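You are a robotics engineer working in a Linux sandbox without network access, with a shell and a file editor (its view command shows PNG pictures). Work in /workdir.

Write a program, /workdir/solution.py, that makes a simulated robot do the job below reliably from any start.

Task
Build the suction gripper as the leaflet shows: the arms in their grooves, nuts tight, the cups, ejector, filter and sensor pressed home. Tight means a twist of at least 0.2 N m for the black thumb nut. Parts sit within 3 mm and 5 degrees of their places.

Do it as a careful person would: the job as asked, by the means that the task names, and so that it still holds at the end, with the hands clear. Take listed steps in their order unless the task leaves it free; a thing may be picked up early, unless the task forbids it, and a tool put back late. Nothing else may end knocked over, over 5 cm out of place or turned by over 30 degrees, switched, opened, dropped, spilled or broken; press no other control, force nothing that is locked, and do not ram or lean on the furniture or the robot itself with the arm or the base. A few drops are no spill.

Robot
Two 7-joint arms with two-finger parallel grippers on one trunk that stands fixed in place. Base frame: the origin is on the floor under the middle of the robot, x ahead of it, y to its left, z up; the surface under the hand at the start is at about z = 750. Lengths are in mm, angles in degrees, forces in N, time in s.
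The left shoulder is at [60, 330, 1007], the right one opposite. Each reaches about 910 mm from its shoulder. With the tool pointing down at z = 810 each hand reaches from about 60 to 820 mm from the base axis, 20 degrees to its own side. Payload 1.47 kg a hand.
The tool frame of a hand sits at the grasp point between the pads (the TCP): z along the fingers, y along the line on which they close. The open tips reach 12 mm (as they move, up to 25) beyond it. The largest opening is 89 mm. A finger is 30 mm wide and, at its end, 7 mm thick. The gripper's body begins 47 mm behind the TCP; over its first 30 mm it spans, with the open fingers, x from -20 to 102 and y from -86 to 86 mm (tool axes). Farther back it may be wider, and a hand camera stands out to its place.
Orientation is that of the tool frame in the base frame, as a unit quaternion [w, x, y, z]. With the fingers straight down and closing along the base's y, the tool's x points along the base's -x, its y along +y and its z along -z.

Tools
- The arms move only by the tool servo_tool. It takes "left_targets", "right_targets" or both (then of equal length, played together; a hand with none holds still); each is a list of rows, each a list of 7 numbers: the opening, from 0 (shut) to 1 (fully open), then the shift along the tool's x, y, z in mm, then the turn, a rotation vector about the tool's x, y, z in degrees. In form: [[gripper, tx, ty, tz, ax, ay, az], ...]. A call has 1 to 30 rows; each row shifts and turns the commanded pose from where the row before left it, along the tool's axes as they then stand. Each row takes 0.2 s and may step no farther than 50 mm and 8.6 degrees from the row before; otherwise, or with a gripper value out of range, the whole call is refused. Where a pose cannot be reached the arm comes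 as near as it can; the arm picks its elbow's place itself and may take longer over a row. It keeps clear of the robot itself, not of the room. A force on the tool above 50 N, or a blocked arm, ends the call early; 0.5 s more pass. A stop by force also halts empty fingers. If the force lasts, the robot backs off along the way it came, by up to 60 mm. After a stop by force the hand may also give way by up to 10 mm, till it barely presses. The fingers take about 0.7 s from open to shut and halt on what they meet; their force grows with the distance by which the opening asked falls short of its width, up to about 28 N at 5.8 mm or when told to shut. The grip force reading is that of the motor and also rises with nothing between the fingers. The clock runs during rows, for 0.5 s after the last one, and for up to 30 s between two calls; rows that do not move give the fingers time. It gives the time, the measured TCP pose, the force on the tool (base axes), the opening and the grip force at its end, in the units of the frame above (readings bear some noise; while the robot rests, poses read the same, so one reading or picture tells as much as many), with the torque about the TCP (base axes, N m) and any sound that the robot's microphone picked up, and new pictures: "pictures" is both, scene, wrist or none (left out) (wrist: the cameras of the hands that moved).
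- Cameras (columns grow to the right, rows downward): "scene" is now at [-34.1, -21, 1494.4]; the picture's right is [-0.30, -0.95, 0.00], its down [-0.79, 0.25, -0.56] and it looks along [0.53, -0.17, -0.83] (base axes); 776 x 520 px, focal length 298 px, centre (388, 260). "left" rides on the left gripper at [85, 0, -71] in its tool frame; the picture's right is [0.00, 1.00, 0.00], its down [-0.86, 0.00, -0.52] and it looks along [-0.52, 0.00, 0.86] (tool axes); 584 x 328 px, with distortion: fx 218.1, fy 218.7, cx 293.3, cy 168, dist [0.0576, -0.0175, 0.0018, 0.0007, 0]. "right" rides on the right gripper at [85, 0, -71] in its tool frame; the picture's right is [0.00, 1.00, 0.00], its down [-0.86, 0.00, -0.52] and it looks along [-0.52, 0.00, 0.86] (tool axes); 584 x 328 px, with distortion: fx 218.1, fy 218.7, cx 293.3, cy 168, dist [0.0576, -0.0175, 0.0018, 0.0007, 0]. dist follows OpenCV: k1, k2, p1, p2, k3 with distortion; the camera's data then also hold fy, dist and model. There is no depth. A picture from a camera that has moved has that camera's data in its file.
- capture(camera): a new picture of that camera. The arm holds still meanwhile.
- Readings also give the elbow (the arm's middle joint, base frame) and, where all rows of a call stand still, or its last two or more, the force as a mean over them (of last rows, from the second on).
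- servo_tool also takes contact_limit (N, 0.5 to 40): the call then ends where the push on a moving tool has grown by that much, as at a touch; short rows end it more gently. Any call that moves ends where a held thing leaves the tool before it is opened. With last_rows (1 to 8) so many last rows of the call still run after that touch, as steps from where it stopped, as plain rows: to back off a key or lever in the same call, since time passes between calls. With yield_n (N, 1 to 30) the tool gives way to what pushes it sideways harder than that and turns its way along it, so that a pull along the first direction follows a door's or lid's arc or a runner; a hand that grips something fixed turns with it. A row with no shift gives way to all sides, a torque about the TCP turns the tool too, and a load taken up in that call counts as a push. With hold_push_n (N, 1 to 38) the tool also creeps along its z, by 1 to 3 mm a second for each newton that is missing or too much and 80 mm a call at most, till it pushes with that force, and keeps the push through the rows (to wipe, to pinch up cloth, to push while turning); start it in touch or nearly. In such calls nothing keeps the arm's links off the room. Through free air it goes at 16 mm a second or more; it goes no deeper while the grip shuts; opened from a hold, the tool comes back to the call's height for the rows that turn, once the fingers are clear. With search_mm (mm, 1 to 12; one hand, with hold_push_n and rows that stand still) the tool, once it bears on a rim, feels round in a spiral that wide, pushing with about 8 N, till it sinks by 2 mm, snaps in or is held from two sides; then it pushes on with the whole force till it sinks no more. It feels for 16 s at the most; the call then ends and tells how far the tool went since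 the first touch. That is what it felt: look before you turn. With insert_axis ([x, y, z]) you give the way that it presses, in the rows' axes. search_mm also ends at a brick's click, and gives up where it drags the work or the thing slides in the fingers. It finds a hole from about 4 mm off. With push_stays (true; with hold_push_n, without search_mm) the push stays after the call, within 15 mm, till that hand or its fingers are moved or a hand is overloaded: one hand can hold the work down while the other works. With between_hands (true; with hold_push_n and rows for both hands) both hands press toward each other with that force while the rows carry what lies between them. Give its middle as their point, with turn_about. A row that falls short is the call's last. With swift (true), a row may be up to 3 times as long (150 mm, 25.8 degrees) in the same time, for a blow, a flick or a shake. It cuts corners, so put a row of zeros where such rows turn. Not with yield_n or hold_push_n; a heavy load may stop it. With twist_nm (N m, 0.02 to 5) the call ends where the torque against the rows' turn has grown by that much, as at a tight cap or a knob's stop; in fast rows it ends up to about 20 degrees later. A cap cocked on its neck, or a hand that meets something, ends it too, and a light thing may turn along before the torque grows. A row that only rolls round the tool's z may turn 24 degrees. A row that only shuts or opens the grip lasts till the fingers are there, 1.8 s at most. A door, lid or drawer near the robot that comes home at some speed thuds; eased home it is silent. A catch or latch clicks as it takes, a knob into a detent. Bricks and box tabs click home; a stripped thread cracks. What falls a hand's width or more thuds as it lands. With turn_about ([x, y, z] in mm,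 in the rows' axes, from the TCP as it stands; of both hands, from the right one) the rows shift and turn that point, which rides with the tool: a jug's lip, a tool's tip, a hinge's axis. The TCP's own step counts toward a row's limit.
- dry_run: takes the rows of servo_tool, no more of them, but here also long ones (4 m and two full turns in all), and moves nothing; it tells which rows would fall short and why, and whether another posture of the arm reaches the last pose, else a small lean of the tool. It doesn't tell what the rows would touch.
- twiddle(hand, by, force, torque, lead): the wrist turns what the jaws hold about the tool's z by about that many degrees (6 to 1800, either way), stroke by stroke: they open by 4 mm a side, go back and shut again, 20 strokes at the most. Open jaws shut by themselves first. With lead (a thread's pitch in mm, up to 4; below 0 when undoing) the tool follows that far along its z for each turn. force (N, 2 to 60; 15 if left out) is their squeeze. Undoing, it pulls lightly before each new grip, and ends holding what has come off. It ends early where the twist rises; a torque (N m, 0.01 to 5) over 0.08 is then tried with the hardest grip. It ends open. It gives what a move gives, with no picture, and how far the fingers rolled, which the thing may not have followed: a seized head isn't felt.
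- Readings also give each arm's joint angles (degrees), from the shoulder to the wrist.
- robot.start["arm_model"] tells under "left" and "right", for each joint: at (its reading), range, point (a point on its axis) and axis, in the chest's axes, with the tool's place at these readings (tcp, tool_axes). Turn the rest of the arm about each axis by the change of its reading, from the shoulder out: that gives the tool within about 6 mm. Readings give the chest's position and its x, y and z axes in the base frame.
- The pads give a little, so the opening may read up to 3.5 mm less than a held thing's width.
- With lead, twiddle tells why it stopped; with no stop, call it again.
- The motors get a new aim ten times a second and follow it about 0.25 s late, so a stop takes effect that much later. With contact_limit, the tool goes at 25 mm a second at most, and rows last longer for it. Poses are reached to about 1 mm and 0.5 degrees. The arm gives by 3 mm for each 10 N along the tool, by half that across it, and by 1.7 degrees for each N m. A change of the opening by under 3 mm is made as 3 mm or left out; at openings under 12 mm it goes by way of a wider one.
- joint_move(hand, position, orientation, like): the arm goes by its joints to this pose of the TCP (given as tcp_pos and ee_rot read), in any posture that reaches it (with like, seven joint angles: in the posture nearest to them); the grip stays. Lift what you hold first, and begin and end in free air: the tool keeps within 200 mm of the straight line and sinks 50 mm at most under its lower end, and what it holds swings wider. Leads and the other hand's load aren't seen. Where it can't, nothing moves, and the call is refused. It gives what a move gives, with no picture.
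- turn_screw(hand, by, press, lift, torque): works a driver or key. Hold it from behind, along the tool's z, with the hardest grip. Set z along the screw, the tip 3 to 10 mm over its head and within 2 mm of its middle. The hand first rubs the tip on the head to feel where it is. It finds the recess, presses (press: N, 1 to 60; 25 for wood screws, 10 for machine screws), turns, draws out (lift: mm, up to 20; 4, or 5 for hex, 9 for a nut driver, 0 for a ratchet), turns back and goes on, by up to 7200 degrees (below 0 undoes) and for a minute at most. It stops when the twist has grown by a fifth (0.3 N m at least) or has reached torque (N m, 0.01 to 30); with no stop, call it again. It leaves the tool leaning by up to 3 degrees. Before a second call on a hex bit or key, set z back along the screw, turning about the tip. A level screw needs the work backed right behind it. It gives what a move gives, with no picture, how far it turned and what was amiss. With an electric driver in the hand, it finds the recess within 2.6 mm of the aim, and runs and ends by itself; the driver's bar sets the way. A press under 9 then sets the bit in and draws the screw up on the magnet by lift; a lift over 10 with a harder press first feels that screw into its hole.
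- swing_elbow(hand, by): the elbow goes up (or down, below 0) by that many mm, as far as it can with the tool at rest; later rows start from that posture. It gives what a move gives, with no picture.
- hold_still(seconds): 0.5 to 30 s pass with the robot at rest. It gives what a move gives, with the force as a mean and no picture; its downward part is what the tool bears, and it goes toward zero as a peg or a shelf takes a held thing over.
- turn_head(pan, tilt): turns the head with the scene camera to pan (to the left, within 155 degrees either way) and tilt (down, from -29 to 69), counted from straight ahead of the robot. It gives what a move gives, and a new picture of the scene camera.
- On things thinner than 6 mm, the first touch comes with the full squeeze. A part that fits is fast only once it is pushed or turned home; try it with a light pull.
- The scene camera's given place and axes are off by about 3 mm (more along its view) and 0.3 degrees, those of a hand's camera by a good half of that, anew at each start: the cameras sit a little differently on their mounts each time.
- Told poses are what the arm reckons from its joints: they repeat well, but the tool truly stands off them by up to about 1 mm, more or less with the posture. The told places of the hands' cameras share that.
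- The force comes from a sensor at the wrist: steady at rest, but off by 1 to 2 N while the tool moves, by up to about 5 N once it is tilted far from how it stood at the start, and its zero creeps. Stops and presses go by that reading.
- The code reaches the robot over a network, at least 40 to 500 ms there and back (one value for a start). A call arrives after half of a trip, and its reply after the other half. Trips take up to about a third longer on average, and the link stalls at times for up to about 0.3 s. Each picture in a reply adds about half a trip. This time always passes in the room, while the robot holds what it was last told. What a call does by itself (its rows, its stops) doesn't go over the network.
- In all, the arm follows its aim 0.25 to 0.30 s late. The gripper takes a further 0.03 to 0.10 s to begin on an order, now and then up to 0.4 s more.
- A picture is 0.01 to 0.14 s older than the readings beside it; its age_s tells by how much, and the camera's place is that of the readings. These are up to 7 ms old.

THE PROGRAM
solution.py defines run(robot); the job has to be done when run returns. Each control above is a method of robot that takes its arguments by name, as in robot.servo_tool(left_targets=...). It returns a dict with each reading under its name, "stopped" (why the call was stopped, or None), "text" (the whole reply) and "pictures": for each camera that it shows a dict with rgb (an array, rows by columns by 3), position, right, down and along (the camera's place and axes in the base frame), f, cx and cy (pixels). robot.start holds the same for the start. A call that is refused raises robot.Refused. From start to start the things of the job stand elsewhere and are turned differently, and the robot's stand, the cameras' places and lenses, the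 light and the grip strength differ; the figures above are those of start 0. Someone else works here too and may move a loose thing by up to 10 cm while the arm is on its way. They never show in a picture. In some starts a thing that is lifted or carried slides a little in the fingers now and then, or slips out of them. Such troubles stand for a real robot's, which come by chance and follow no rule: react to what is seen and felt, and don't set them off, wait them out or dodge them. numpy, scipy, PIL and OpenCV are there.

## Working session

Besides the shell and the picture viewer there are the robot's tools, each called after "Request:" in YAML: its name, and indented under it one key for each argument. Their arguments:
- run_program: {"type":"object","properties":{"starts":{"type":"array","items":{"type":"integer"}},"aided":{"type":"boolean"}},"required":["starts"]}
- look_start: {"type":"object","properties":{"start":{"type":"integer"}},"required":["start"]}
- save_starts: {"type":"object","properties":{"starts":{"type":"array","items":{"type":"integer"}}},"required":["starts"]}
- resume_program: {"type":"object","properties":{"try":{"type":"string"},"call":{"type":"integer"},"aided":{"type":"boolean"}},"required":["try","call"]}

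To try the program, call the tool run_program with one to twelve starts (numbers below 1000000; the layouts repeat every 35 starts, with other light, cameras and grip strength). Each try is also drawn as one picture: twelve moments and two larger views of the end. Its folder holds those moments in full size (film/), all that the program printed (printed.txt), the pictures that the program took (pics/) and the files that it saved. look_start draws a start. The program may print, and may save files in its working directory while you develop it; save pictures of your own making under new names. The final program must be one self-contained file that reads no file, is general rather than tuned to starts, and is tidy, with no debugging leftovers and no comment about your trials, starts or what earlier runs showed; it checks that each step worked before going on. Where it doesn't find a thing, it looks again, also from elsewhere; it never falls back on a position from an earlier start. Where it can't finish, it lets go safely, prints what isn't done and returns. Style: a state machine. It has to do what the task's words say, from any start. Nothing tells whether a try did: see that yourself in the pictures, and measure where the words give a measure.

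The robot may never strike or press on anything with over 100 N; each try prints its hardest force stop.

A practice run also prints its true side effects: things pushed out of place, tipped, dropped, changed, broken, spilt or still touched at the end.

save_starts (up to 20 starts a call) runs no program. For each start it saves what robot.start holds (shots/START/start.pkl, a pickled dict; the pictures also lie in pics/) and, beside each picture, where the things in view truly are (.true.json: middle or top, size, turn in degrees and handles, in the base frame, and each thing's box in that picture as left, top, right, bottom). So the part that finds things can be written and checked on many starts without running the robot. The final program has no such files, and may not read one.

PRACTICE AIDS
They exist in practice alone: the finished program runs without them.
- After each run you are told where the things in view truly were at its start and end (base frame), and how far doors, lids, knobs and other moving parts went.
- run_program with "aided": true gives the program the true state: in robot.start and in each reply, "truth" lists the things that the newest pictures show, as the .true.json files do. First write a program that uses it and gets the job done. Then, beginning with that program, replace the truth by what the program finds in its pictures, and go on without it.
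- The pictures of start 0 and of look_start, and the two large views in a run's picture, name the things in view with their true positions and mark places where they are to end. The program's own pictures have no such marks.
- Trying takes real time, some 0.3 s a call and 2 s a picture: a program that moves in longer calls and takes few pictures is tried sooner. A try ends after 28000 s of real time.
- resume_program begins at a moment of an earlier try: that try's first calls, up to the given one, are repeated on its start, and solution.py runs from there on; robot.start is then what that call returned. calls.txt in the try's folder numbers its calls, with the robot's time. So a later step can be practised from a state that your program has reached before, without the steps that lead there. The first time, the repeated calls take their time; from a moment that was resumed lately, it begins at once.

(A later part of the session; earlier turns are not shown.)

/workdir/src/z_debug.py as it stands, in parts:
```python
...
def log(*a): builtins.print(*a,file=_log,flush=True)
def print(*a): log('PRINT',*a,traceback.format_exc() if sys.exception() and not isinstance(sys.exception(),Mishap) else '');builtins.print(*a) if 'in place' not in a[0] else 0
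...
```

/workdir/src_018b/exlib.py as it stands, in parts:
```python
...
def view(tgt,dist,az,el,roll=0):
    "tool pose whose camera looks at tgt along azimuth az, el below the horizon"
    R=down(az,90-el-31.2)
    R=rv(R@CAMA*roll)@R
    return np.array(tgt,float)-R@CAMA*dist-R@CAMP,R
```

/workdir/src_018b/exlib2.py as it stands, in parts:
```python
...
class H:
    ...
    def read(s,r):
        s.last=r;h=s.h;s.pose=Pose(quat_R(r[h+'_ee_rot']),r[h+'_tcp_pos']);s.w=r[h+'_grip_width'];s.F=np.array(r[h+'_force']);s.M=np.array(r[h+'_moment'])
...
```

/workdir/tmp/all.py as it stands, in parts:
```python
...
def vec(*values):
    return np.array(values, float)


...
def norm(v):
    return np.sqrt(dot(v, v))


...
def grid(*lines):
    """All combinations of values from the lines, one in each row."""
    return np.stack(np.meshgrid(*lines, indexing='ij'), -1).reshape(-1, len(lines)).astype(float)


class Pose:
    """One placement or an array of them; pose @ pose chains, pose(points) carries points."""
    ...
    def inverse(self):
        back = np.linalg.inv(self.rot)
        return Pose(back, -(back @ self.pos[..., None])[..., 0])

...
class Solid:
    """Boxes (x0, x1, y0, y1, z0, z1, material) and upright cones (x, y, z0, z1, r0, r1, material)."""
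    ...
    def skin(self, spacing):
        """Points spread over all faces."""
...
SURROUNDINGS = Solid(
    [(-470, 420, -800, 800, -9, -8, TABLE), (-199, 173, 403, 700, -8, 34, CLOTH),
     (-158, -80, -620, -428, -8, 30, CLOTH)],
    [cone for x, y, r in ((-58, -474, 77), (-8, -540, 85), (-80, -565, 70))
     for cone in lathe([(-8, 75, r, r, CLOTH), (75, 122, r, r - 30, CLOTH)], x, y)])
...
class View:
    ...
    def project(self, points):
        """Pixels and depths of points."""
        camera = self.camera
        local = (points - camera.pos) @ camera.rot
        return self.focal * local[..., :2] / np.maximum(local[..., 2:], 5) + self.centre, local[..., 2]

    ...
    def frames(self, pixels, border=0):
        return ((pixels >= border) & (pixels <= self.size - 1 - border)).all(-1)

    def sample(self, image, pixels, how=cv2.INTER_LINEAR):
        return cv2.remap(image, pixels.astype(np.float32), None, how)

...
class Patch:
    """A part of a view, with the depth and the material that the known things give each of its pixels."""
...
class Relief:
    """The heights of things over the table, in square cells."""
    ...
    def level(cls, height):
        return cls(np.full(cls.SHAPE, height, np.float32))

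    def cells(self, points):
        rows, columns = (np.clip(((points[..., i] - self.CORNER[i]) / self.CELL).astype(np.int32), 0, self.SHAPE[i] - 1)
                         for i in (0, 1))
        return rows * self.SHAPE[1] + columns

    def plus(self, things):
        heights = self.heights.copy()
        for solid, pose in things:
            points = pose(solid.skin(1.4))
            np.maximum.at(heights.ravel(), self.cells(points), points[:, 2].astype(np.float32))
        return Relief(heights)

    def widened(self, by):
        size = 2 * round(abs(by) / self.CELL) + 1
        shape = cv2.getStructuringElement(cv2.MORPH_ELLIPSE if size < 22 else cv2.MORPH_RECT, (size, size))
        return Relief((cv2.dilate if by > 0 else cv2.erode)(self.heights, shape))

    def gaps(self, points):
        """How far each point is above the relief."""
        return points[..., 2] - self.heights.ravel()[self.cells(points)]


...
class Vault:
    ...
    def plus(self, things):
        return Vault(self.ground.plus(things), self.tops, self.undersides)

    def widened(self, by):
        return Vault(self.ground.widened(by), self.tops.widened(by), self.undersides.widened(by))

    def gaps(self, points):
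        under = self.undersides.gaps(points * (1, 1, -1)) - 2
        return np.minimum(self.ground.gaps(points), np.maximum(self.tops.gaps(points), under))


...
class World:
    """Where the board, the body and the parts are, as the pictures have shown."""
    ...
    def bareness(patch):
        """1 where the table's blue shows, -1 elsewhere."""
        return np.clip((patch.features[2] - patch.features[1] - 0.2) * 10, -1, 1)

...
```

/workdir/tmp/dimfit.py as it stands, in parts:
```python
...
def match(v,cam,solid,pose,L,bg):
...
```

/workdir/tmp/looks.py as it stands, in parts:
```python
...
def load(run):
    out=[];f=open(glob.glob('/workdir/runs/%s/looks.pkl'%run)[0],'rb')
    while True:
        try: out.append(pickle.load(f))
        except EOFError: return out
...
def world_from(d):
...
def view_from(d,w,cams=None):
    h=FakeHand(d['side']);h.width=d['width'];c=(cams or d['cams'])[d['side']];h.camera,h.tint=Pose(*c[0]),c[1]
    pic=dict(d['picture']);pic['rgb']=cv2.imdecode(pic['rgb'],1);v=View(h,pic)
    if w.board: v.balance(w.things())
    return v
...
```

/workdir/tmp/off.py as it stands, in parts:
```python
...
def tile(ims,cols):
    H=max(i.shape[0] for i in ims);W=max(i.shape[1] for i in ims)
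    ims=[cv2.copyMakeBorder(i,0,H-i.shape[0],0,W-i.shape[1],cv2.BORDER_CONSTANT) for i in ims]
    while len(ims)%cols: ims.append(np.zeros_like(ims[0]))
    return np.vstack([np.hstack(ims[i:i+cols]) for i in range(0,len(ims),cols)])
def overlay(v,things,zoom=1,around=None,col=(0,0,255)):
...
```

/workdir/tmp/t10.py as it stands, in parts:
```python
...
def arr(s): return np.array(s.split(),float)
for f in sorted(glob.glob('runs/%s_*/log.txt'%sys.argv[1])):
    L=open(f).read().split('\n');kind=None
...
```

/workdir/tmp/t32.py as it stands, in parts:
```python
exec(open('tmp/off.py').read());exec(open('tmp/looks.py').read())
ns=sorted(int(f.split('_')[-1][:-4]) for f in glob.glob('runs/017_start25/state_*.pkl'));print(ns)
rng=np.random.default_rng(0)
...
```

```bash
cd /workdir; cat src/z_debug.py; cat tmp/opt.txt; cat tmp/build.py; cat tmp/t30.py; sed -n 314,336p src/e_world.py
```

```text
# ======== debugging wrapper (not part of the final program)
import sys,os,pickle,time,builtins,traceback
np.set_printoptions(precision=1,suppress=True,linewidth=200)
OPT=#OPT
_log=open('log.txt','w');_looks=open('looks.pkl','wb');_t0=time.time();JOB=None;NCALL=[0];NLOOK=[0];TRUTH=[None]
def log(*a): builtins.print(*a,file=_log,flush=True)
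def print(*a): log('PRINT',*a,traceback.format_exc() if sys.exception() and not isinstance(sys.exception(),Mishap) else '');builtins.print(*a) if 'in place' not in a[0] else 0
KIND_OF={'long silver arm':LONG_ARM,'short black arm':SHORT_ARM,'black thumb nut':NUT,'blue bellows cup':BLUE_CUP,'orange flat cup':ORANGE_CUP,'red ejector':EJECTOR,'white filter':FILTER,'green vacuum sensor':SENSOR}
_call=Link.call
def _logged(self,name,**k):
    NCALL[0]+=1;t=self.reply['time_s']
    if t>OPT.get('sim_limit',3300) or time.time()-_t0>OPT.get('real_limit',6600): raise TimeoutError('debug limit')
    if name=='twiddle' and OPT.get('notwiddle'): NCALL[0]-=1;return dict(stopped='torque')
    r=_call(self,name,**k)
    if name=='capture': TRUTH[0]=r.get('truth');_logged.pic=r['pictures'][k['camera']];return r
    side=k.get('hand') or ('left' if 'left_targets' in k else 'right');rows=k.get(side+'_targets')
    txt=[l for l in r['text'].split('\n') if not any(l.startswith(p) for p in('left','right','time_s','chest','head','truth','stopped:'))]
    txt=' | '.join(txt).replace('the force on the tool changed by as much as was asked; the commanded pose now lies on the row\'s line, as far along as the tool got','TOUCH').replace('; the commanded pose is now the measured one','')[:200]
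    log('  #%d'%NCALL[0],name[:5],side[0],'' if rows is None else 'n%d d%s'%(len(rows),JOB.hands[side].aim.rot@np.sum(rows,0)[1:4]),'T%.1f'%(r['time_s']-t),'p',np.array(r[side+'_tcp_pos']),'F',np.array(r[side+'_force']),'w',r[side+'_grip_width'],txt)
    return r
Link.call=_logged
def _p(p): return None if p is None else (np.array(p.rot),np.array(p.pos))
def _state(j):
    w=j.world;sl=w.slots+w.sockets
    return dict(board=_p(w.board),body=_p(w.body),leaflet=_p(w.leaflet),parts=[(KINDS.index(p.kind),_p(p.pose),sl.index(p.slot) if p.slot else None) for p in w.parts],
      flags=[(s.fast,s.done) for s in sl],part=w.parts.index(j.part) if j.part in w.parts else None,held=_p(j.held),side=j.hand.side,width=j.hand.width,cams={s:(_p(h.camera),h.tint) for s,h in j.hands.items()},
      slot=sl.index(j.slot) if j.slot else None,stop=sl.index(j.stop.slot) if j.stop and j.stop.slot else None,state=j.now,call=NCALL[0],truth=TRUTH[0])
_look=Job.look
def _look2(self):
    v=_look(self);d=_state(self);pic=dict(_logged.pic);pic['rgb']=cv2.imencode('.png',np.ascontiguousarray(pic['rgb']))[1];d['picture']=pic
    pickle.dump(d,_looks);_looks.flush();log('  #%d look %d'%(NCALL[0],NLOOK[0]));NLOOK[0]+=1;return v
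Job.look=_look2
def vs_truth(part,pose=None):
    pose=pose or part.pose;m=pose(part.kind.solid.middle);T=[t for t in TRUTH[0] or [] if KIND_OF.get(t['name']) is part.kind and 'centre' in t]
    s='est %s tilt %.1f yaw %.1f'%(m,angle(pose.axis,Z),guess_of(part.kind,pose)[3])
    if T: t=min(T,key=lambda t:norm(m-t['centre']));s+=' | true err %s tilt %s yaw %s'%(m-t['centre'],t['tilt'],t['yaw'])
    return s
def _wrap(cls,name,after):
    f=getattr(cls,name)
    def g(self,*a,**k):
        t=time.process_time();r=f(self,*a,**k);s=after(self,r,*a,**k)
        if s: log('     ',name,s,'(%.1fs)'%(time.process_time()-t))
        return r
    setattr(cls,name,g)
def _hold(h): return 'none' if not h else 'DUCKS '*h.ducks+'%s c%.1f lean %.0f alpha %.0f roll %.0f open %.0f at %s'%(h.side,h.cost,angle(h.tool.axis,-Z),angle(h.grip.axis,-Z),90-angle(h.tool.rot[:,1],Z),h.opening,h.tool.pos)
_wrap(World,'trace',lambda w,r,part,*a,**k:'%s q%.1f %s'%(part.kind.name,r[1],vs_truth(part,r[0])))
_wrap(World,'refresh',lambda w,r,part,v:'%s %s %s'%(part.kind.name,r,vs_truth(part)))
_wrap(World,'follow_body',lambda w,r,v:'%s %s yaw %.2f'%(r,w.body.pos,bearing(w.body.rot[:,0])))
_wrap(World,'follow_arm',lambda w,r,s,v:'%s %.1f'%(s.place.pos-s.seat.pos,bearing(s.place.rot[:,0])))
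_wrap(World,'detect',lambda w,r,*a:'missing %s'%[(k.name,w.missing(k)) for k in KINDS if w.missing(k)])
_wrap(World,'follow_part',lambda w,r,s,v:'%s %s %.1f'%(s.name,*w.misfit(s)))
_wrap(Route,'pick',lambda s,r:'%s %s -> %s stages %d: %s'%(s.part.kind.name,s.part.middle,s.slot and s.slot.name,s.stages,_hold(r)))
_wrap(Route,'place',lambda s,r,*a:'none' if not r else '%s tilt %.0f %s'%(r[0].slot and r[0].slot.name,angle(r[0].pose.axis,Z),_hold(r[1])))
_wrap(Job,'line_up',lambda s,r,*a:'off %.2f'%r)
def _named(name):
    f=getattr(Job,name)
    def g(self):
        self.now=name;log('%s  t=%.0f real=%.0f cpu=%.0f call=%d'%(name.upper(),self.link.reply['time_s'],time.time()-_t0,time.process_time(),NCALL[0]))
        if name=='choose': pickle.dump(_state(self),open('state_%d.pkl'%NCALL[0],'wb'))
        if name=='choose' and OPT.get('until') and self.world.slots[OPT['until']-1].done: return self.finish
        r=f(self)
        if name=='verify' and OPT.get('notwiddle') and self.slot.kind is NUT and self.slot.fast: self.slot.done=True
        return r
    setattr(Job,name,g)
for _n in 'survey search choose approach grasp carry set_down lay_down let_go mount insert verify fasten inspect recover finish'.split(): _named(_n)
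def _restore(j,d):
    w=j.world;sl=w.slots+w.sockets;w.board,w.body,w.leaflet=[Pose(*d[k]) for k in('board','body','leaflet')];w.lay_out()
    for k,p,s in d['parts']: w.parts.append(Part(KINDS[k],Pose(*p)));w.put(w.parts[-1],Pose(*p),None if s is None else sl[s])
    for s,f in zip(sl,d['flags']): s.fast,s.done=f;s.tried=bool(s.part)
    for s,h in j.hands.items(): h.camera,h.tint=Pose(*d['cams'][s][0]),d['cams'][s][1]
    j.hand=j.hands[d['side']];j.count['tours']=1
def run(robot):
    global JOB
    JOB=Job(robot);JOB.now='start'
    if OPT.get('resume'):
        _restore(JOB,pickle.load(open(OPT['resume'],'rb')));Job.survey=Job.choose
        for h in JOB.hands.values(): h.opening=h.width
    try: JOB.run()
    except Exception: log(traceback.format_exc());builtins.print(traceback.format_exc()[-600:])
    log('END t=%.0f real=%.0f cpu=%.0f'%(JOB.link.reply['time_s'],time.time()-_t0,time.process_time()))
dict(sim_limit=3300,real_limit=6600)
import sys,os,pickle
import numpy as np
def source(pieces):
    s=''.join(open(f'/workdir/src/{f}.py').read() for f in pieces)
    return s.replace('#OPT',open('/workdir/tmp/opt.txt').read().strip()).replace('#COLOURS\n',open('/workdir/src/colours.txt').read())
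ALL=[f[:-3] for f in sorted(os.listdir('/workdir/src')) if f[1]=='_' and f.endswith('.py') and f[0]<'z']
if __name__=='__main__':
    open('/workdir/solution.py','w').write(source(ALL+sys.argv[1:]).rstrip()+'\n')
exec(open('tmp/off.py').read());exec(open('tmp/looks.py').read())
for run,n,at in (('018_start24',23,(739,-20)),('018_start24',123,(739,-20)),('018_start24',308,(739,-20)),('018_start24',380,(739,-20)),('018_start44',347,(542,-252)),('018_start44',23,(542,-252))):
    try: w=world_from(pickle.load(open('runs/%s/state_%d.pkl'%(run,n),'rb')))
    except FileNotFoundError: print(run,n,'no');continue
    part=min(w.loose(),key=lambda p:norm(p.middle[:2]-at));t=time.time()
    R=Route(w,part,False,None);h=R.pick()
    print(run,n,part.kind.name,part.middle,will_be_shadowed(w,part),h and (h.ducks,h.side,round(h.cost,1),round(angle(h.tool.axis,-Z)),h.opening,way_out(h.tool,h.ducks)),R.leads_on,round(time.time()-t,1))
    slot=next(s for s in w.slots if not s.done);print('   ',[(p.kind.name,p.middle.round().tolist(),wt) for p,wt in errands(w,slot)][:4])
        """1 where the table's blue shows, -1 elsewhere."""
        return np.clip((patch.features[2] - patch.features[1] - 0.2) * 10, -1, 1)

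    def find_board(self, views):
        """Looks for the board as a rectangle with bare table round it."""
        chart = Chart([Patch(view, [], step=2) for view in views], Pose(pos=(0, 0, TABLE_TOP + BOARD_THICKNESS)),
                      (200, 1000), (-750, 750))
        x0, x1, y0, y1 = PANEL[:4]
        rims = [(x0, x0 + 20, y0, y1, -1), (x0 - 20, x0, y0, y1, 1),
                (x1 - 20, x1, y0, y1, -1), (x1, x1 + 20, y0, y1, 1),
                (x0, x1, y0, y0 + 20, -1), (x0, x1, y0 - 20, y0, 1),
                (x0, x1, y1 - 20, y1, -1), (x0, x1, y1, y1 + 20, 1)]
        score, pose = next(chart.places([(chart.layer(0, self.bareness), rims)], np.arange(-20, 21, 2)))
        if score > 1.3:
            self.board = self.body = pose
        return score > 1.3

    def find_leaflet(self, views):
        """Looks behind the board for the leaflet's foot."""
        patches = [Patch(view, self.things([LEAFLET]), step=2) for view in views]
        chart = Chart(patches, self.board, (130, 330), (-400, 400))
        foot = [(0, 16, -205, 205, -3), (-16, 0, -205, 205, 3), (0, 16, 215, 240, 1), (0, 16, -240, -215, 1),
                (0, 16, 180, 205, -1), (0, 16, -205, -180, -1)]
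```

```bash
cd /workdir; cat tmp/off.py; cat tmp/looks.py; cat > tmp/t33.py <<'E'
exec(open('tmp/off.py').read());exec(open('tmp/looks.py').read())
import glob,re
for d in sorted(glob.glob('runs/01[4-9]_start*')+glob.glob('runs/02*_start*')):
    st=sorted(glob.glob(d+'/state_*.pkl'))
    if not st: continue
    s=pickle.load(open(st[0],'rb'));board=Pose(*s['board'])
    table=Relief.level(750.).plus([(Solid(SURROUNDINGS.boxes[1:],SURROUNDINGS.cones),board)]);Solid.skin.cache_clear()
    m=(table.heights<755).view(np.uint8);dist=(cv2.distanceTransform(m,cv2.DIST_L2,5)-cv2.distanceTransform(1-m,cv2.DIST_L2,5))*2
    L=open(d+'/log.txt').read().split('\n');seen=[]
    for i,l in enumerate(L):
        g=re.match(r'\s*pick (.*?) \[(.*?)\]',l)
        if g:
            p=np.array(g[2].split(),float);e=dist.ravel()[table.cells(p)]
            if e<50 and not any(norm(p-q)<8 for q in seen): seen.append(p);print(d[5:],i+1,'d%.0f'%e,board.inverse()(p),re.sub(' +',' ',l)[:150])
E
python tmp/t33.py
```

```text
# offline helpers: exec(open('tmp/off.py').read())
import sys,pickle,glob,time,os
sys.path.insert(0,'/workdir/tmp');import build
exec(compile(build.source(build.ALL),'/workdir/tmp/all.py','exec'));open('/workdir/tmp/all.py','w').write(build.source(build.ALL))
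np.set_printoptions(precision=2,suppress=True,linewidth=180)
BODIES=pickle.load(open('/workdir/tmp/bodies.pkl','rb'));TRUTH0=pickle.load(open('/workdir/tmp/truth0.pkl','rb'))
NAMES='OTHER TABLE BOARD SILVER STEEL BRASS BLACK PLATE BLOCK BLUE ORANGE RED GREEN WHITE YELLOW FINGER PAPER CLOTH HOLE GREY'.split()
KIND_OF={'long silver arm':LONG_ARM,'short black arm':SHORT_ARM,'black thumb nut':NUT,'blue bellows cup':BLUE_CUP,'orange flat cup':ORANGE_CUP,'red ejector':EJECTOR,'white filter':FILTER,'green vacuum sensor':SENSOR}
class FakeHand:
    def __init__(s,side): s.side=side;s.camera=CAMERA_MOUNT;s.width=88.8;s.tint=np.zeros(3)
def load_shots(f):
    H={h:FakeHand(h) for h in SHOULDER};out=[]
    for s in pickle.load(open(f,'rb')):
        h=H[s['side']];h.width=s['width'];v=View(h,s['picture']);v.tag=s['tag'];v.truth=s['truth'];out.append(v)
    return int(f.split('start')[1].split('/')[0].split('_')[0]),H,out
def tile(ims,cols):
    H=max(i.shape[0] for i in ims);W=max(i.shape[1] for i in ims)
    ims=[cv2.copyMakeBorder(i,0,H-i.shape[0],0,W-i.shape[1],cv2.BORDER_CONSTANT) for i in ims]
    while len(ims)%cols: ims.append(np.zeros_like(ims[0]))
    return np.vstack([np.hstack(ims[i:i+cols]) for i in range(0,len(ims),cols)])
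def overlay(v,things,zoom=1,around=None,col=(0,0,255)):
    im=cv2.resize(np.ascontiguousarray(v.rgb[...,::-1]),None,fx=zoom,fy=zoom,interpolation=cv2.INTER_CUBIC);P=Patch(v,things)
    for s,p in things:
        pts,_=s.edges(p.inverse()(v.camera.pos));uv,d=v.project(p(pts));ok=v.frames(uv)&(d>5)
        ok&=cv2.dilate(np.minimum(P.depth,1e4),np.ones((2,2)))[np.clip(uv[:,1].round().astype(int),0,327),np.clip(uv[:,0].round().astype(int),0,583)]>d-2
        for a in uv[ok]: cv2.circle(im,tuple(np.round(((a+.5)*zoom-.5)*4).astype(int)),2,col,-1,cv2.LINE_AA,2)
    if around is not None:
        uv,_=v.project(around);lo=np.clip(uv.min(0),0,v.size-2).astype(int)*zoom;hi=np.clip(uv.max(0),2,v.size).astype(int)*zoom;im=im[lo[1]:hi[1],lo[0]:hi[0]]
    return im
def load_world(f,which='gt'):
    s,H,V=load_shots(f);d=pickle.load(open(f.replace('shots',which),'rb'));W=World()
    W.board,W.body,W.leaflet=Pose(*d['board']),Pose(*d['body']),Pose(*d['leaflet'])
    for h in H: H[h].camera=Pose(*d['cams'][h])
    W.parts=[Part(KINDS[k],Pose(r,p)) for k,r,p in d['parts']]
    W.lay_out()
    for v in V: v.balance(W.things())
    return s,H,V,W
# exec after off.py: load(run) -> list of dicts; build(d) -> (W, view, part, held)
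def load(run):
    out=[];f=open(glob.glob('/workdir/runs/%s/looks.pkl'%run)[0],'rb')
    while True:
        try: out.append(pickle.load(f))
        except EOFError: return out
_laid={}
def world_from(d):
    w=World();sl=w.slots+w.sockets;w.board,w.body,w.leaflet=[d[k] and Pose(*d[k]) for k in('board','body','leaflet')]
    if w.leaflet:
        key=tuple(w.leaflet.pos)
        if key not in _laid: w.lay_out();_laid.clear();_laid[key]=(w.floor,w.bench,w.firm_bench,w.cloths)
        w.floor,w.bench,w.firm_bench,w.cloths=_laid[key]
    for k,p,s in d['parts']: w.parts.append(Part(KINDS[k],Pose(*p)));w.put(w.parts[-1],Pose(*p),None if s is None else sl[s])
    for s,f in zip(sl,d['flags']): s.fast,s.done=f
    return w
def view_from(d,w,cams=None):
    h=FakeHand(d['side']);h.width=d['width'];c=(cams or d['cams'])[d['side']];h.camera,h.tint=Pose(*c[0]),c[1]
    pic=dict(d['picture']);pic['rgb']=cv2.imdecode(pic['rgb'],1);v=View(h,pic)
    if w.board: v.balance(w.things())
    return v
def show(run,numbers,zoom=3,size=45,plain=True,cols=4,out='/workdir/tmp/o.png',at=None):
    L=load(run);ims=[]
    for n in numbers:
        d=L[n];w=world_from(d);v=view_from(d,w)
        c=vec(*at) if at is not None else w.parts[d['part']].middle if d['part'] is not None else None
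        around=None if c is None or not size else c+grid(*[(-size,size)]*3)
        if plain: ims.append(overlay(v,[],zoom,around))
        ims.append(overlay(v,w.things([SURROUNDINGS]),zoom,around));cv2.putText(ims[-1],'%d %s'%(n,d['state']),(3,14),0,.5,(0,255,0))
    cv2.imwrite(out,tile(ims,cols))
014_start16 196 d16 [187.96 512.68  98.77]  pick long arm [828.6 392.1 857.4] -> right arm stages 3: left c55.3 lean 14 alpha 90 roll -1 open 42 at [797.5 376.3 881.8] (4.6s)
014_start16 336 d42 [213.87 510.43  99.59]  pick long arm [854.5 389.8 858.2] -> right arm stages 3: left c56.5 lean 31 alpha 90 roll -0 open 42 at [840.7 375.1 879.6] (5.0s)
014_start20 95 d36 [ 78.96 367.91  22.74]  pick long arm [769. 247.7 780.8] -> left arm stages 1: left c14.8 lean 15 alpha 15 roll 0 open 31 at [762.6 247.5 794.9] (0.3s)
014_start30 54 d10 [ 15.2  392.48  16.29]  pick long arm [654.6 322.2 774.4] -> left arm stages 3: left c39.2 lean 14 alpha 30 roll 0 open 27 at [733.2 327. 800.1] (4.8s)
014_start32 91 d44 [ 31.26 357.6   23.76]  pick long arm [670.7 238.1 782.2] -> right arm stages 2: left c22.8 lean 1 alpha 0 roll -0 open 42 at [670.6 238. 788.2] (2.0s)
014_start32 767 d42 [ -63.96 -355.41   15.71]  pick blue cup [ 576.2 -475. 773.4] -> near cup of the right arm stages 1: right c8.4 lean 0 alpha 0 roll 0 open 52 at [ 576. -470. 799.4] (1.1s)
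014_start34 1631 d-16 [ 49.9  418.04  55.31]  pick filter [688.7 299.5 813.5] -> filter stages 1: left c6.3 lean 0 alpha 0 roll 0 open 44 at [688.7 299.5 834. ] (0.8s)
014_start34 1637 d-38 [ 38.41 439.9   81.76]  pick filter [677.2 321.3 840. ] -> filter stages 2: left c34.8 lean 48 alpha 45 roll -22 open 44 at [679.9 306.6 854.7] (3.4s)
014_start34 1643 d-12 [ 24.07 413.51  76.39]  pick filter [662.9 294.9 834.6] -> filter stages 3: left c39.0 lean 1 alpha 90 roll 0 open 44 at [669.5 290.1 852.7] (4.4s)
014_start34 1649 d-14 [ 32.58 415.8   75.59]  pick filter [671.4 297.2 833.8] -> filter stages 3: left c4.7 lean 0 alpha 0 roll 0 open 44 at [671.4 297.2 854.3] (0.5s)
014_start34 1724 d-24 [-11.68 426.24  55.52]  pick filter [627.1 307.6 813.8] -> filter stages 1: left c5.4 lean 1 alpha 0 roll 0 open 44 at [631.7 307.4 832.4] (0.9s)
014_start34 1730 d-46 [ -2.95 448.23  55.8 ]  pick filter [635.8 329.6 814.1] -> filter stages 1: left c4.1 lean 0 alpha 0 roll 0 open 44 at [640.8 329.7 832.6] (0.5s)
014_start34 1811 d-36 [ -0.76 437.72  55.52]  pick filter [638. 319.1 813.8] -> filter stages 1: left c6.7 lean 0 alpha 0 roll 0 open 44 at [642.1 316.1 832.3] (0.9s)
014_start34 1817 d-52 [ -0.85 453.44  68.29]  pick filter [637.9 334.8 826.6] -> filter stages 1: left c4.7 lean 0 alpha 0 roll 0 open 44 at [641.9 331.9 845.1] (0.6s)
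014_start34 1895 d-20 [ -0.89 421.12  54.95]  pick filter [637.9 302.5 813.2] -> filter stages 1: left c7.4 lean 13 alpha 15 roll 0 open 44 at [639.5 304.8 827.4] (0.9s)
014_start34 1968 d-106 [  8.06 507.89  44.82]  pick filter [646.7 389.3 803.2] -> filter stages 1: left c19.8 lean 59 alpha 30 roll 0 open 44 at [640.7 365.9 824.5] (0.8s)
014_start34 2042 d-120 [ -5.26 521.78  87.58]  pick filter [633.4 403.1 846. ] -> filter stages 3: left c37.4 lean 21 alpha 90 roll 0 open 44 at [626.7 396.1 861.6] (6.7s)
014_start34 2048 d-124 [-17.82 524.65  55.66]  pick filter [620.8 406. 814.1] -> filter stages 3: left c5.4 lean 2 alpha 0 roll 1 open 44 at [623.4 409.7 832.7] (0.4s)
014_start36 28 d46 [ 76.52 356.92  23.02]  pick long arm [716.4 237.6 781.4] -> left arm stages 1: left c10.8 lean 3 alpha 0 roll -3 open 42 at [716.4 237.1 793.4] (0.3s)
014_start36 365 d10 [-123.95  391.54   18.65]  pick thumb nut [515.9 272.1 777.2] -> right nut stages 3: right c45.1 lean 59 alpha 120 roll -3 open 34 at [514.5 253.2 785. ] (5.8s)
014_start36 428 d44 [-242.2   508.02   44.08]  pick thumb nut [397.6 388.5 802.8] -> right nut stages 1: left c11.8 lean 4 alpha 30 roll 0 open 49 at [405.9 389.4 825.2] (1.0s)
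014_start36 1103 d12 [ -63.21 -385.21    4.31]  pick orange cup [ 577.1 -504.6 762.3] -> near cup of the middle arm stages 3: right c38.4 lean 22 alpha 90 roll 0 open 43 at [ 577.1 -506.4 785.7] (5
014_start46 73 d10 [ -6.6  392.07  16.39]  pick long arm [635.1 272.5 774.2] -> left arm stages 3: left c39.5 lean 20 alpha 30 roll -1 open 27 at [556.4 277.1 799.3] (4.8s)
014_start46 1337 d-122 [ 22.63 521.88  45.76]  pick filter [664.8 402.2 803.6] -> filter stages 2: left c22.5 lean 59 alpha 30 roll 0 open 44 at [657.8 379.9 824.4] (3.2s)
014_start46 1412 d-48 [ 45.47 448.78  90.89]  pick filter [687.4 329. 848.7] -> filter stages 1: left c15.0 lean 60 alpha 30 roll 0 open 44 at [672.4 311. 857.6] (0.9s)
014_start46 1419 d-42 [  6.91 443.23  50.08]  pick filter [648.8 323.6 807.9] -> filter stages 2: left c31.3 lean 26 alpha 45 roll -6 open 44 at [654.4 315.9 829.9] (2.4s)
014_start46 1424 d-16 [ 28.6  416.41  57.4 ]  pick filter [670.4 296.7 815.2] -> filter stages 2: left c4.8 lean 0 alpha 0 roll 0 open 44 at [670.4 296.7 832.7] (0.5s)
014_start46 1430 d-18 [ 42.89 419.66  53.4 ]  pick filter [684.7 299.9 811.2] -> filter stages 2: left c8.1 lean 28 alpha 15 roll 0 open 44 at [684.5 307.8 826.9] (0.4s)
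014_start46 1670 d-46 [-125.01  446.87   56.62]  pick filter [516.9 327.7 814.5] -> filter stages 1: left c5.9 lean 0 alpha 0 roll 0 open 44 at [516.9 327.7 832. ] (1.0s)
014_start46 1701 d-22 [-178.95  516.68   56.88]  pick filter [463.2 397.7 814.8] -> filter stages 1: left c6.5 lean 3 alpha 0 roll 3 open 44 at [463.5 398.8 832.2] (1.0s)
014_start58 111 d44 [ -1.66 359.17  23.42]  pick long arm [638.2 288.3 781.9] -> right arm stages 2: left c23.0 lean 30 alpha 30 roll 0 open 42 at [626.1 284.9 793.5] (2.0s)
017_start10 70 d36 [ 81.24 365.97  23.35]  pick long arm [721.2 296.2 782.1] -> left arm stages 1: left c14.9 lean 15 alpha 15 roll -0 open 31 at [714.7 295.4 796.2] (0.3s)
017_start12 983 d32 [ -43.1  -365.39   11.82]  pick orange cup [ 598. -384.5 769.7] -> near cup of the middle arm stages 1: right c10.0 lean 15 alpha 15 roll 0 open 58 at [ 600.3 -380.1 793.6] (0.
017_start12 1152 d29 [-161.51 -400.45    3.6 ]  pick filter [ 479.6 -419.6 761.4] -> filter stages 2: right c32.5 lean 59 alpha 30 roll -6 open 29 at [ 458.2 -429.2 782. ] (3.6s)
017_start19 56 d38 [ -8.03 364.82  22.48]  pick long arm [632.5 394.5 781.3] -> left arm stages 1: left c11.2 lean 0 alpha 0 roll 0 open 31 at [632.5 394.5 790.3] (0.3s)
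017_start19 666 d49 [ -82.77 -349.84   16.13]  pick blue cup [ 557.2 -320.1 774.6] -> far cup of the right arm stages 1: right c7.9 lean 16 alpha 15 roll -1 open 52 at [ 556.6 -319.8 798.2] (0.5s)
017_start2 899 d48 [ -40.89 -350.76   12.49]  pick orange cup [ 598.8 -521. 770.8] -> near cup of the middle arm stages 1: right c7.9 lean 0 alpha 0 roll 0 open 58 at [ 598.7 -521.1 798.3] (1.0s)
017_start25 1407 d44 [-116.58 -366.52   12.2 ]  pick sensor [ 523.1 -386.7 770.3] -> sensor stages 3: right c38.4 lean 46 alpha 45 roll 6 open 46 at [ 539.4 -372.9 794. ] (7.4s)
017_start28 56 d42 [-10.19 361.72  24.86]  pick long arm [631.1 341.6 783.4] -> left arm stages 2: left c34.9 lean 11 alpha 15 roll -0 open 42 at [554.3 357.5 808.6] (2.3s)
017_start29 119 d48 [ 26.5  355.43  22.89]  pick long arm [716.7 285.3 781.1] -> left arm stages 1: left c10.8 lean 1 alpha 0 roll -1 open 42 at [716.6 285.1 790.1] (0.4s)
017_start29 779 d44 [ -79.13 -354.4    15.8 ]  pick blue cup [ 610.9 -424.5 773.8] -> near cup of the right arm stages 1: right c7.4 lean 0 alpha 0 roll 0 open 52 at [ 610.9 -424.5 798.8] (1.2s)
017_start31 57 d8 [-48.91 394.5   14.17]  pick long arm [590.5 274. 772.3] -> left arm stages 3: left c39.9 lean 21 alpha 30 roll -0 open 27 at [512.3 282.3 798.1] (4.7s)
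017_start67 138 d44 [ 30.9  358.33  23.46]  pick long arm [670.5 239.1 781.5] -> right arm stages 2: left c23.3 lean 1 alpha 0 roll 0 open 42 at [670.4 239.1 790.5] (2.5s)
017_start67 330 d4 [-107.27  397.45   11.46]  pick short arm [532.3 278.1 769.5] -> middle arm stages 0: none (0.0s)
017_start7 58 d34 [ 29.15 369.32  22.83]  pick long arm [669.4 299.3 781.8] -> left arm stages 1: left c14.4 lean 1 alpha 0 roll 1 open 27 at [669.4 299.4 790.8] (0.3s)
018_start15 887 d45 [ -13.96 -359.47   11.97]  pick orange cup [ 626.4 -479.1 770.1] -> near cup of the middle arm stages 1: right c7.4 lean 0 alpha 0 roll -0 open 58 at [ 630. -475.7 795.6] (0.6s
018_start18 116 d46 [ 12.48 356.89  26.51]  pick long arm [652.3 236.5 784.4] -> left arm stages 1: left c9.5 lean 12 alpha 0 roll 12 open 42 at [652.2 239. 796.2] (0.3s)
018_start18 746 d49 [ -42.85 -349.16   16.03]  pick blue cup [ 596.3 -469.5 773.7] -> near cup of the right arm stages 1: right c6.3 lean 0 alpha 0 roll 0 open 52 at [ 596.3 -469.3 795.7] (0.9s)
018_start24 604 d32 [ -43.97 -364.67   16.5 ]  pick blue cup [ 595.8 -484.2 774.1] -> near cup of the left arm stages 1: right c8.8 lean 16 alpha 15 roll -0 open 52 at [ 598.5 -479.8 795.4] (0.8s)
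018_start39 943 d33 [   3.49 -382.33    4.68]  pick orange cup [ 644.5 -503. 763. ] -> near cup of the middle arm stages 3: right c37.5 lean 9 alpha 75 roll -6 open 43 at [ 646. -510.9 783.5] (5.0
018_start44 272 d20 [ 11.36 383.1   15.62]  pick short arm [651.3 263.3 774. ] -> middle arm stages 2: left c22.9 lean 15 alpha 15 roll 0 open 27 at [644.8 263.3 788.1] (2.4s)
018_start44 847 d48 [   0.95 -360.49   15.81]  pick blue cup [ 641.5 -480.3 774.3] -> near cup of the right arm stages 1: right c5.8 lean 0 alpha 0 roll 0 open 52 at [ 641.5 -480.3 796.3] (0.9s)
018_start44 1273 d40 [-146.17 -388.06    2.63]  pick filter [ 494.4 -508. 761.2] -> filter stages 3: right c37.4 lean 60 alpha 30 roll -13 open 29 at [ 469.5 -516.6 783. ] (7.0s)
018_start51 623 d44 [ -15.06 -360.82   16.06]  pick blue cup [ 624.8 -480.9 774. ] -> far cup of the right arm stages 1: right c5.8 lean 0 alpha 0 roll -0 open 52 at [ 628.2 -477.1 797. ] (0.7s)
018_start51 690 d34 [  42.52 -426.65    8.43]  pick blue cup [ 682.4 -546.7 766.3] -> near cup of the right arm stages 3: right c45.3 lean 30 alpha 150 roll 1 open 52 at [ 688.9 -534.8 797. ] (5.8
018_start81 70 d10 [ -7.4  392.3   16.23]  pick long arm [634.5 272.2 774.7] -> left arm stages 3: left c38.8 lean 14 alpha 30 roll -1 open 27 at [555.9 278.5 800. ] (6.1s)
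018_start93 76 d46 [ -0.31 358.38  23.16]  pick long arm [638.6 289.9 782.9] -> left arm stages 1: left c8.8 lean 1 alpha 0 roll 1 open 42 at [638.5 290.1 791.9] (0.4s)
020_start701 91 d46 [ 77.37 357.42  22.54]  pick long arm [717.8 237.1 781.2] -> left arm stages 1: left c9.7 lean 0 alpha 0 roll -0 open 42 at [717.8 237.1 793.2] (0.3s)
020_start701 906 d12 [ -62.78 -384.59    4.72]  pick orange cup [ 577.7 -504.9 762.4] -> near cup of the middle arm stages 3: right c38.4 lean 22 alpha 90 roll 0 open 43 at [ 577.7 -506.8 785.8] (4
020_start707 58 d34 [ 28.9  368.73  22.81]  pick long arm [669.6 298.5 781.6] -> left arm stages 1: left c14.6 lean 0 alpha 0 roll 0 open 27 at [669.6 298.5 790.6] (0.3s)
020_start708 867 d22 [  32.1  -434.25    5.17]  pick blue cup [ 674.1 -553.4 763.3] -> near cup of the right arm stages 3: right c50.9 lean 23 alpha 90 roll 22 open 37 at [ 691.5 -553.7 785.7] (4.8
020_start710 70 d36 [ 82.51 367.17  22.82]  pick long arm [722.6 296.6 781.2] -> left arm stages 1: left c14.8 lean 15 alpha 15 roll 0 open 31 at [716.2 295.9 795.4] (0.3s)
020_start717 735 d31 [ -76.24 -367.87   15.43]  pick blue cup [ 565.9 -487.8 773.7] -> near cup of the right arm stages 1: right c8.5 lean 15 alpha 15 roll 0 open 52 at [ 566.9 -482.9 795.1] (0.8s)
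020_start720 205 d36 [ 78.56 367.74  22.29]  pick long arm [768.4 247.5 780.8] -> left arm stages 1: left c14.8 lean 15 alpha 15 roll 0 open 31 at [761.9 247.4 794.9] (0.3s)
020_start722 963 d41 [-102.19 -363.79   11.69]  pick filter [ 538.5 -534.4 770.1] -> filter stages 2: right c32.3 lean 59 alpha 30 roll -6 open 33 at [ 527.3 -514.1 791. ] (2.8s)
020_start724 687 d33 [ -43.91 -365.12   16.  ]  pick blue cup [ 595.9 -485.5 774.4] -> far cup of the right arm stages 1: right c10.2 lean 15 alpha 15 roll 0 open 52 at [ 593.5 -479.5 801.6] (1.0s)
```

```bash
cd /workdir; cat > tmp/t34.py <<'E'
exec(open('tmp/off.py').read());exec(open('tmp/looks.py').read())
ims=[]
for run in sys.argv[1:]:
    L=load(run);st=min(glob.glob('runs/%s/state_*.pkl'%run),key=lambda f:int(f.split('_')[-1][:-4]));s=pickle.load(open(st,'rb'));w=world_from(s)
    xs,ys=np.arange(150,-250,-1.),np.arange(-330,-640,-1.);P=w.board(grid(xs,ys,[-8]));best=np.zeros(len(P));n=0
    for d in L[:113 if '708' in run else 200]:
        if d['side']!='right' or d['held']: continue
        v=view_from(d,w,s['cams']);pa=Patch(v,[],step=1);uv,z=v.project(P);ok=v.frames(uv)&(z>20)&(z<480)
        b=v.sample(World.bareness(pa),(uv-pa.low)/pa.step);best+=ok*(b>0.5);n+=1
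    im=np.repeat(np.clip(best*60,0,255).astype(np.uint8).reshape(len(xs),len(ys),1),3,2)
    for R,c in ((w.cloths,(0,0,255)),(w.cloths.widened(-18),(0,255,255))):
        m=(R.gaps(P)<-10).reshape(len(xs),len(ys)).astype(np.uint8);im[cv2.morphologyEx(m,cv2.MORPH_GRADIENT,np.ones((2,2)))>0]=c
    cv2.putText(im,run[4:],(150,14),0,.5,(0,255,0));ims.append(im)
cv2.imwrite('tmp/o.png',tile(ims,4))
E
python tmp/t34.py 020_start708 020_start701 020_start706 020_start722 018_start51 018_start39 017_start12 020_start724
```

```text
Traceback (most recent call last):
  File "/workdir/tmp/t34.py", line 9, in <module>
    b=v.sample(World.bareness(pa),(uv-pa.low)/pa.step);best+=ok*(b>0.5);n+=1
  File "/workdir/tmp/all.py", line 718, in sample
    return cv2.remap(image, pixels.astype(np.float32), None, how)
           ~~~~~~~~~^^^^^^^^^^^^^^^^^^^^^^^^^^^^^^^^^^^^^^^^^^^^^
cv2.error: OpenCV(4.12.0) /io/opencv/modules/imgproc/src/imgwarp.cpp:1713: error: (-215:Assertion failed) dst.cols < SHRT_MAX && dst.rows < SHRT_MAX && src.cols < SHRT_MAX && src.rows < SHRT_MAX in function 'remap'
```

```bash
cd /workdir; sed -i 's/P=w.board(grid(xs,ys,\[-8\]));best=np.zeros(len(P))/P=w.board(grid(xs,ys,[-8])).reshape(len(xs),len(ys),3);best=np.zeros(P.shape[:2])/' tmp/t34.py; python tmp/t34.py 020_start708 020_start701 020_start706 020_start722 018_start51 018_start39 017_start12 020_start724 && echo ok; cat src/d_vision.py | sed -n 1,175p
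```

```text
ok

# ---------------------------------------------------------------- pictures

# How each material looks under balanced light, once lit and once shaded: share, then mean and spread of
# log brightness, log red/green and log blue/green, and how the last two change with the first. In hundredths.
COLOURS = np.array([
#COLOURS
]).reshape(-1, 2, 9) / 100
DARK = 10.0
GLARE_SPREAD = np.float32(0.05)
EDGE_WORTH = 5.0
VARIED = (OTHER, STEEL, PAPER, CLOTH)


def colour_features(rgb):
    red, green, blue = np.moveaxis(np.log(rgb + np.float32(DARK)), -1, 0)
    return (red + green + blue) / 3, red - green, blue - green


def usual_rgb(material):
    bright, red, blue = np.moveaxis(COLOURS[material, 0, 1:4], -1, 0)
    return np.exp((bright - (red + blue) / 3)[..., None] + np.stack([red, 0 * red, blue], -1)) - DARK


def likeness(material, features, glare):
    """Log density of the pixels' colours for a material. A pixel that glares may be brighter, and has no sure hue."""
    best = np.full(glare.shape, -np.inf, np.float32)
    for row in COLOURS[material].astype(np.float32):
        (share,), mean, spread, slope = np.split(row, (1, 4, 7))
        bright = features[0] - mean[0]
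        bright[glare] = np.maximum(bright[glare], 0)
        off = (bright / spread[0]) ** 2
        for i in (1, 2):
            hue = features[i] - mean[i] - slope[i - 1] * bright
            off += (hue / np.where(glare, max(spread[i], GLARE_SPREAD), spread[i])) ** 2
        peak = np.log(share / np.where(glare, 2 * GLARE_SPREAD ** 3, spread.prod())) - 2.76
        best = np.maximum(best, peak - 5.5 * np.log1p(off / 8))
    return best


@functools.lru_cache(maxsize=None)
def straightening(lens, distortion, focal, size):
    fx, fy, cx, cy = lens
    return cv2.initUndistortRectifyMap(
        np.array([[fx, 0, cx], [0, fy, cy], [0, 0, 1]]), np.array(distortion), None,
        np.array([[focal, 0, cx], [0, focal, cy], [0, 0, 1]]), size, cv2.CV_32FC1)


@functools.lru_cache(maxsize=4)
def smoothed(view):
    return cv2.GaussianBlur(view.rgb.astype(np.float32), (0, 0), 0.6)


def crisp(rgb):
    """The picture with each pixel of a blurred edge given the colour of the edge's nearer side."""
    image = cv2.GaussianBlur(rgb.astype(np.float32), (0, 0), 0.6)
    across_x, across_y = cv2.Sobel(image, -1, 1, 0), cv2.Sobel(image, -1, 0, 1)
    way = np.arctan2(2 * dot(across_x, across_y), dot(across_x, across_x) - dot(across_y, across_y)) / 2
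    pixels = np.moveaxis(np.indices(way.shape, np.float32)[::-1], 0, -1)
    one, other = (cv2.remap(image, pixels + reach * np.dstack([np.cos(way), np.sin(way)]), None, cv2.INTER_LINEAR,
                            borderMode=cv2.BORDER_REPLICATE) - image for reach in (1.5, -1.5))
    nearer = np.where((norm(one) < norm(other))[..., None], one, other)
    return np.round(image + nearer * (dot(one, other) < 0)[..., None]).astype(np.uint8)


class View:
    """A hand camera's picture, freed of its distortion."""

    def __init__(self, hand, picture):
        left, _, right = np.linalg.svd(np.stack([picture['right'], picture['down'], picture['along']], 1))
        self.hand, self.width = hand, hand.width
        self.tool = Pose(left @ right, picture['position']) @ CAMERA_MOUNT.inverse()
        self.focal, self.centre = 1.05 * picture['f'], vec(picture['cx'], picture['cy']) - 0.5
        self.size = np.array(picture['rgb'].shape[1::-1])
        lens = (picture['f'], picture.get('fy', picture['f']), *self.centre)
        maps = straightening(lens, tuple(picture.get('dist', np.zeros(5))), self.focal, tuple(self.size.tolist()))
        self.rgb = cv2.remap(np.ascontiguousarray(picture['rgb']), *maps, cv2.INTER_CUBIC,
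                             borderMode=cv2.BORDER_REPLICATE)
        self.crisp, self.gain = crisp(self.rgb), np.ones(3, np.float32)

    @property
    def camera(self):
        return self.tool @ self.hand.camera

    @property
    def smooth(self):
        return smoothed(self)

    def project(self, points):
        """Pixels and depths of points."""
        camera = self.camera
        local = (points - camera.pos) @ camera.rot
        return self.focal * local[..., :2] / np.maximum(local[..., 2:], 5) + self.centre, local[..., 2]

    def rays(self, pixels):
        """The way from the camera through each pixel, for each mm of depth."""
        rot = self.camera.rot
        return (pixels - self.centre) / self.focal @ rot[:, :2].T + rot[:, 2]

    def frames(self, pixels, border=0):
        return ((pixels >= border) & (pixels <= self.size - 1 - border)).all(-1)

    def sample(self, image, pixels, how=cv2.INTER_LINEAR):
        return cv2.remap(image, pixels.astype(np.float32), None, how)

    def balance(self, things):
        """Sets the colour gains that give the table and the board their usual colours."""
        patch = Patch(self, things, step=6)
        ratio = np.log(usual_rgb(patch.material) / np.maximum(self.rgb[patch.window], 5))
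        level, board, plain = ratio.mean(-1), patch.material == BOARD, np.isin(patch.material, (TABLE, BOARD))
        if board.sum() > 300:
            self.hand.tint = np.median((ratio - level[..., None])[board], 0)
        if plain.sum() > 100:
            self.gain = np.exp(np.percentile(level[plain], 40) + self.hand.tint).astype(np.float32)


class Patch:
    """A part of a view, with the depth and the material that the known things give each of its pixels."""

    def __init__(self, view, things, around=None, step=1, jaws_hide=True):
        self.view, self.step = view, step
        self.low, high = np.zeros(2, int), view.size
        if around is not None:
            pixels, _ = view.project(around)
            self.low = np.clip(pixels.min(0), 0, view.size - 1).astype(int)
            high = np.clip(pixels.max(0) + 1, self.low + 1, view.size).astype(int)
        self.window = np.s_[self.low[1]:high[1]:step, self.low[0]:high[0]:step]
        self.pixels = np.stack(np.meshgrid(*[np.arange(a, b, step) for a, b in zip(self.low, high)]), -1)
        self.eye, self.rays = view.camera.pos, view.rays(self.pixels).astype(np.float32)
        self.depth = np.full(self.pixels.shape[:2], np.inf, np.float32)
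        self.material = np.full(self.depth.shape, OTHER, np.uint8)
        for solid, pose in things + [(jaws(round(view.width)), view.tool)] * jaws_hide:
            self.paint(solid, pose)

    def paint(self, solid, pose):
        pixels, depths = self.view.project(pose(solid.corners))
        cells = (pixels - self.low) / self.step
        cut = (depths.min(1) < 5)[:, None]
        size = self.depth.shape[::-1]
        lows = np.clip(np.where(cut, 0, cells.min(1)), 0, size).astype(int)
        highs = np.clip(np.where(cut, size, cells.max(1) + 1), 0, size).astype(int)
        for piece in np.flatnonzero((highs > lows).all(1) & (depths.max(1) > 5)):
            box = np.s_[lows[piece, 1]:highs[piece, 1], lows[piece, 0]:highs[piece, 0]]
            depth = solid.cast(pose, self.eye, self.rays[box].reshape(-1, 3), [piece])[0].reshape(self.depth[box].shape)
            self.material[box][depth < self.depth[box]] = solid.material[piece]
            self.depth[box] = np.minimum(depth, self.depth[box])

    def look_up(self, image, pixels):
        cells = np.clip(np.round((pixels - self.low) / self.step).astype(int), 0, np.array(image.shape[1::-1]) - 1)
        return image[cells[..., 1], cells[..., 0]]

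    def clipped(self):
        """Which colours of the pale pixels are overexposed."""
        raw = self.view.crisp[self.window]
        return (raw > 248) & ((raw * self.view.gain).min(-1, keepdims=True) > 130)

    def features(self):
        rgb = self.view.crisp[self.window] * self.view.gain
        return colour_features(np.where(self.clipped, rgb.max(-1, keepdims=True), rgb))

    def likeness(self):
        glare = self.clipped.any(-1)
        return np.array([likeness(material, self.features, glare) for material in range(len(COLOURS))])

    def nearest(self):
        """The least depth of the known things round each pixel."""
        return cv2.erode(np.minimum(self.depth, 1e4), np.ones((3, 3), np.uint8))

    def expected(self):
        """How well the known things in and next to each pixel, or else anything unknown, account for its colour."""
```

View /workdir/tmp/o.png

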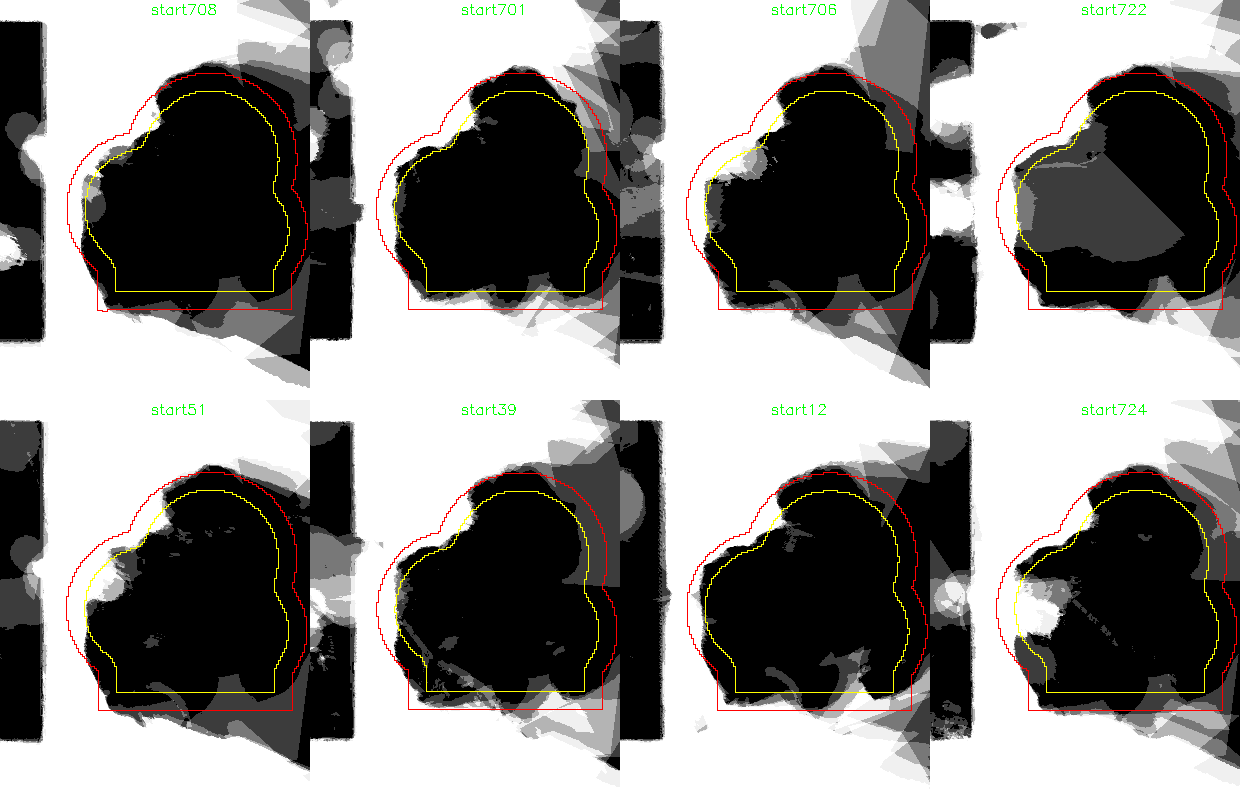

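```bash
cd /workdir; cat > tmp/t35.py <<'E'
exec(open('tmp/off.py').read());exec(open('tmp/looks.py').read())
L=load('020_start708');ims=[]
for n,d in enumerate(L[:117]):
    if d['side']!='right' or not d['leaflet'] and n>12: continue
    w=world_from(L[20]);v=view_from(d,w);uv,z=v.project(w.board(vec(-10,-470,20)))
    if v.frames(uv,25) and z>20:
        im=overlay(v,[(Solid(SURROUNDINGS.boxes[2:],SURROUNDINGS.cones),w.board)],1);cv2.putText(im,'%d %s'%(n,d['state']),(3,14),0,.5,(0,255,0));ims.append(im);print(n,end=' ')
ims=ims[:2]+ims[-6:]
cv2.imwrite('tmp/o.png',tile(ims,2))
E
python tmp/t35.py
```

```text
5 7 8 31 55 58 59 63 70 74 93 102 111 112 113 114 115 116 
```

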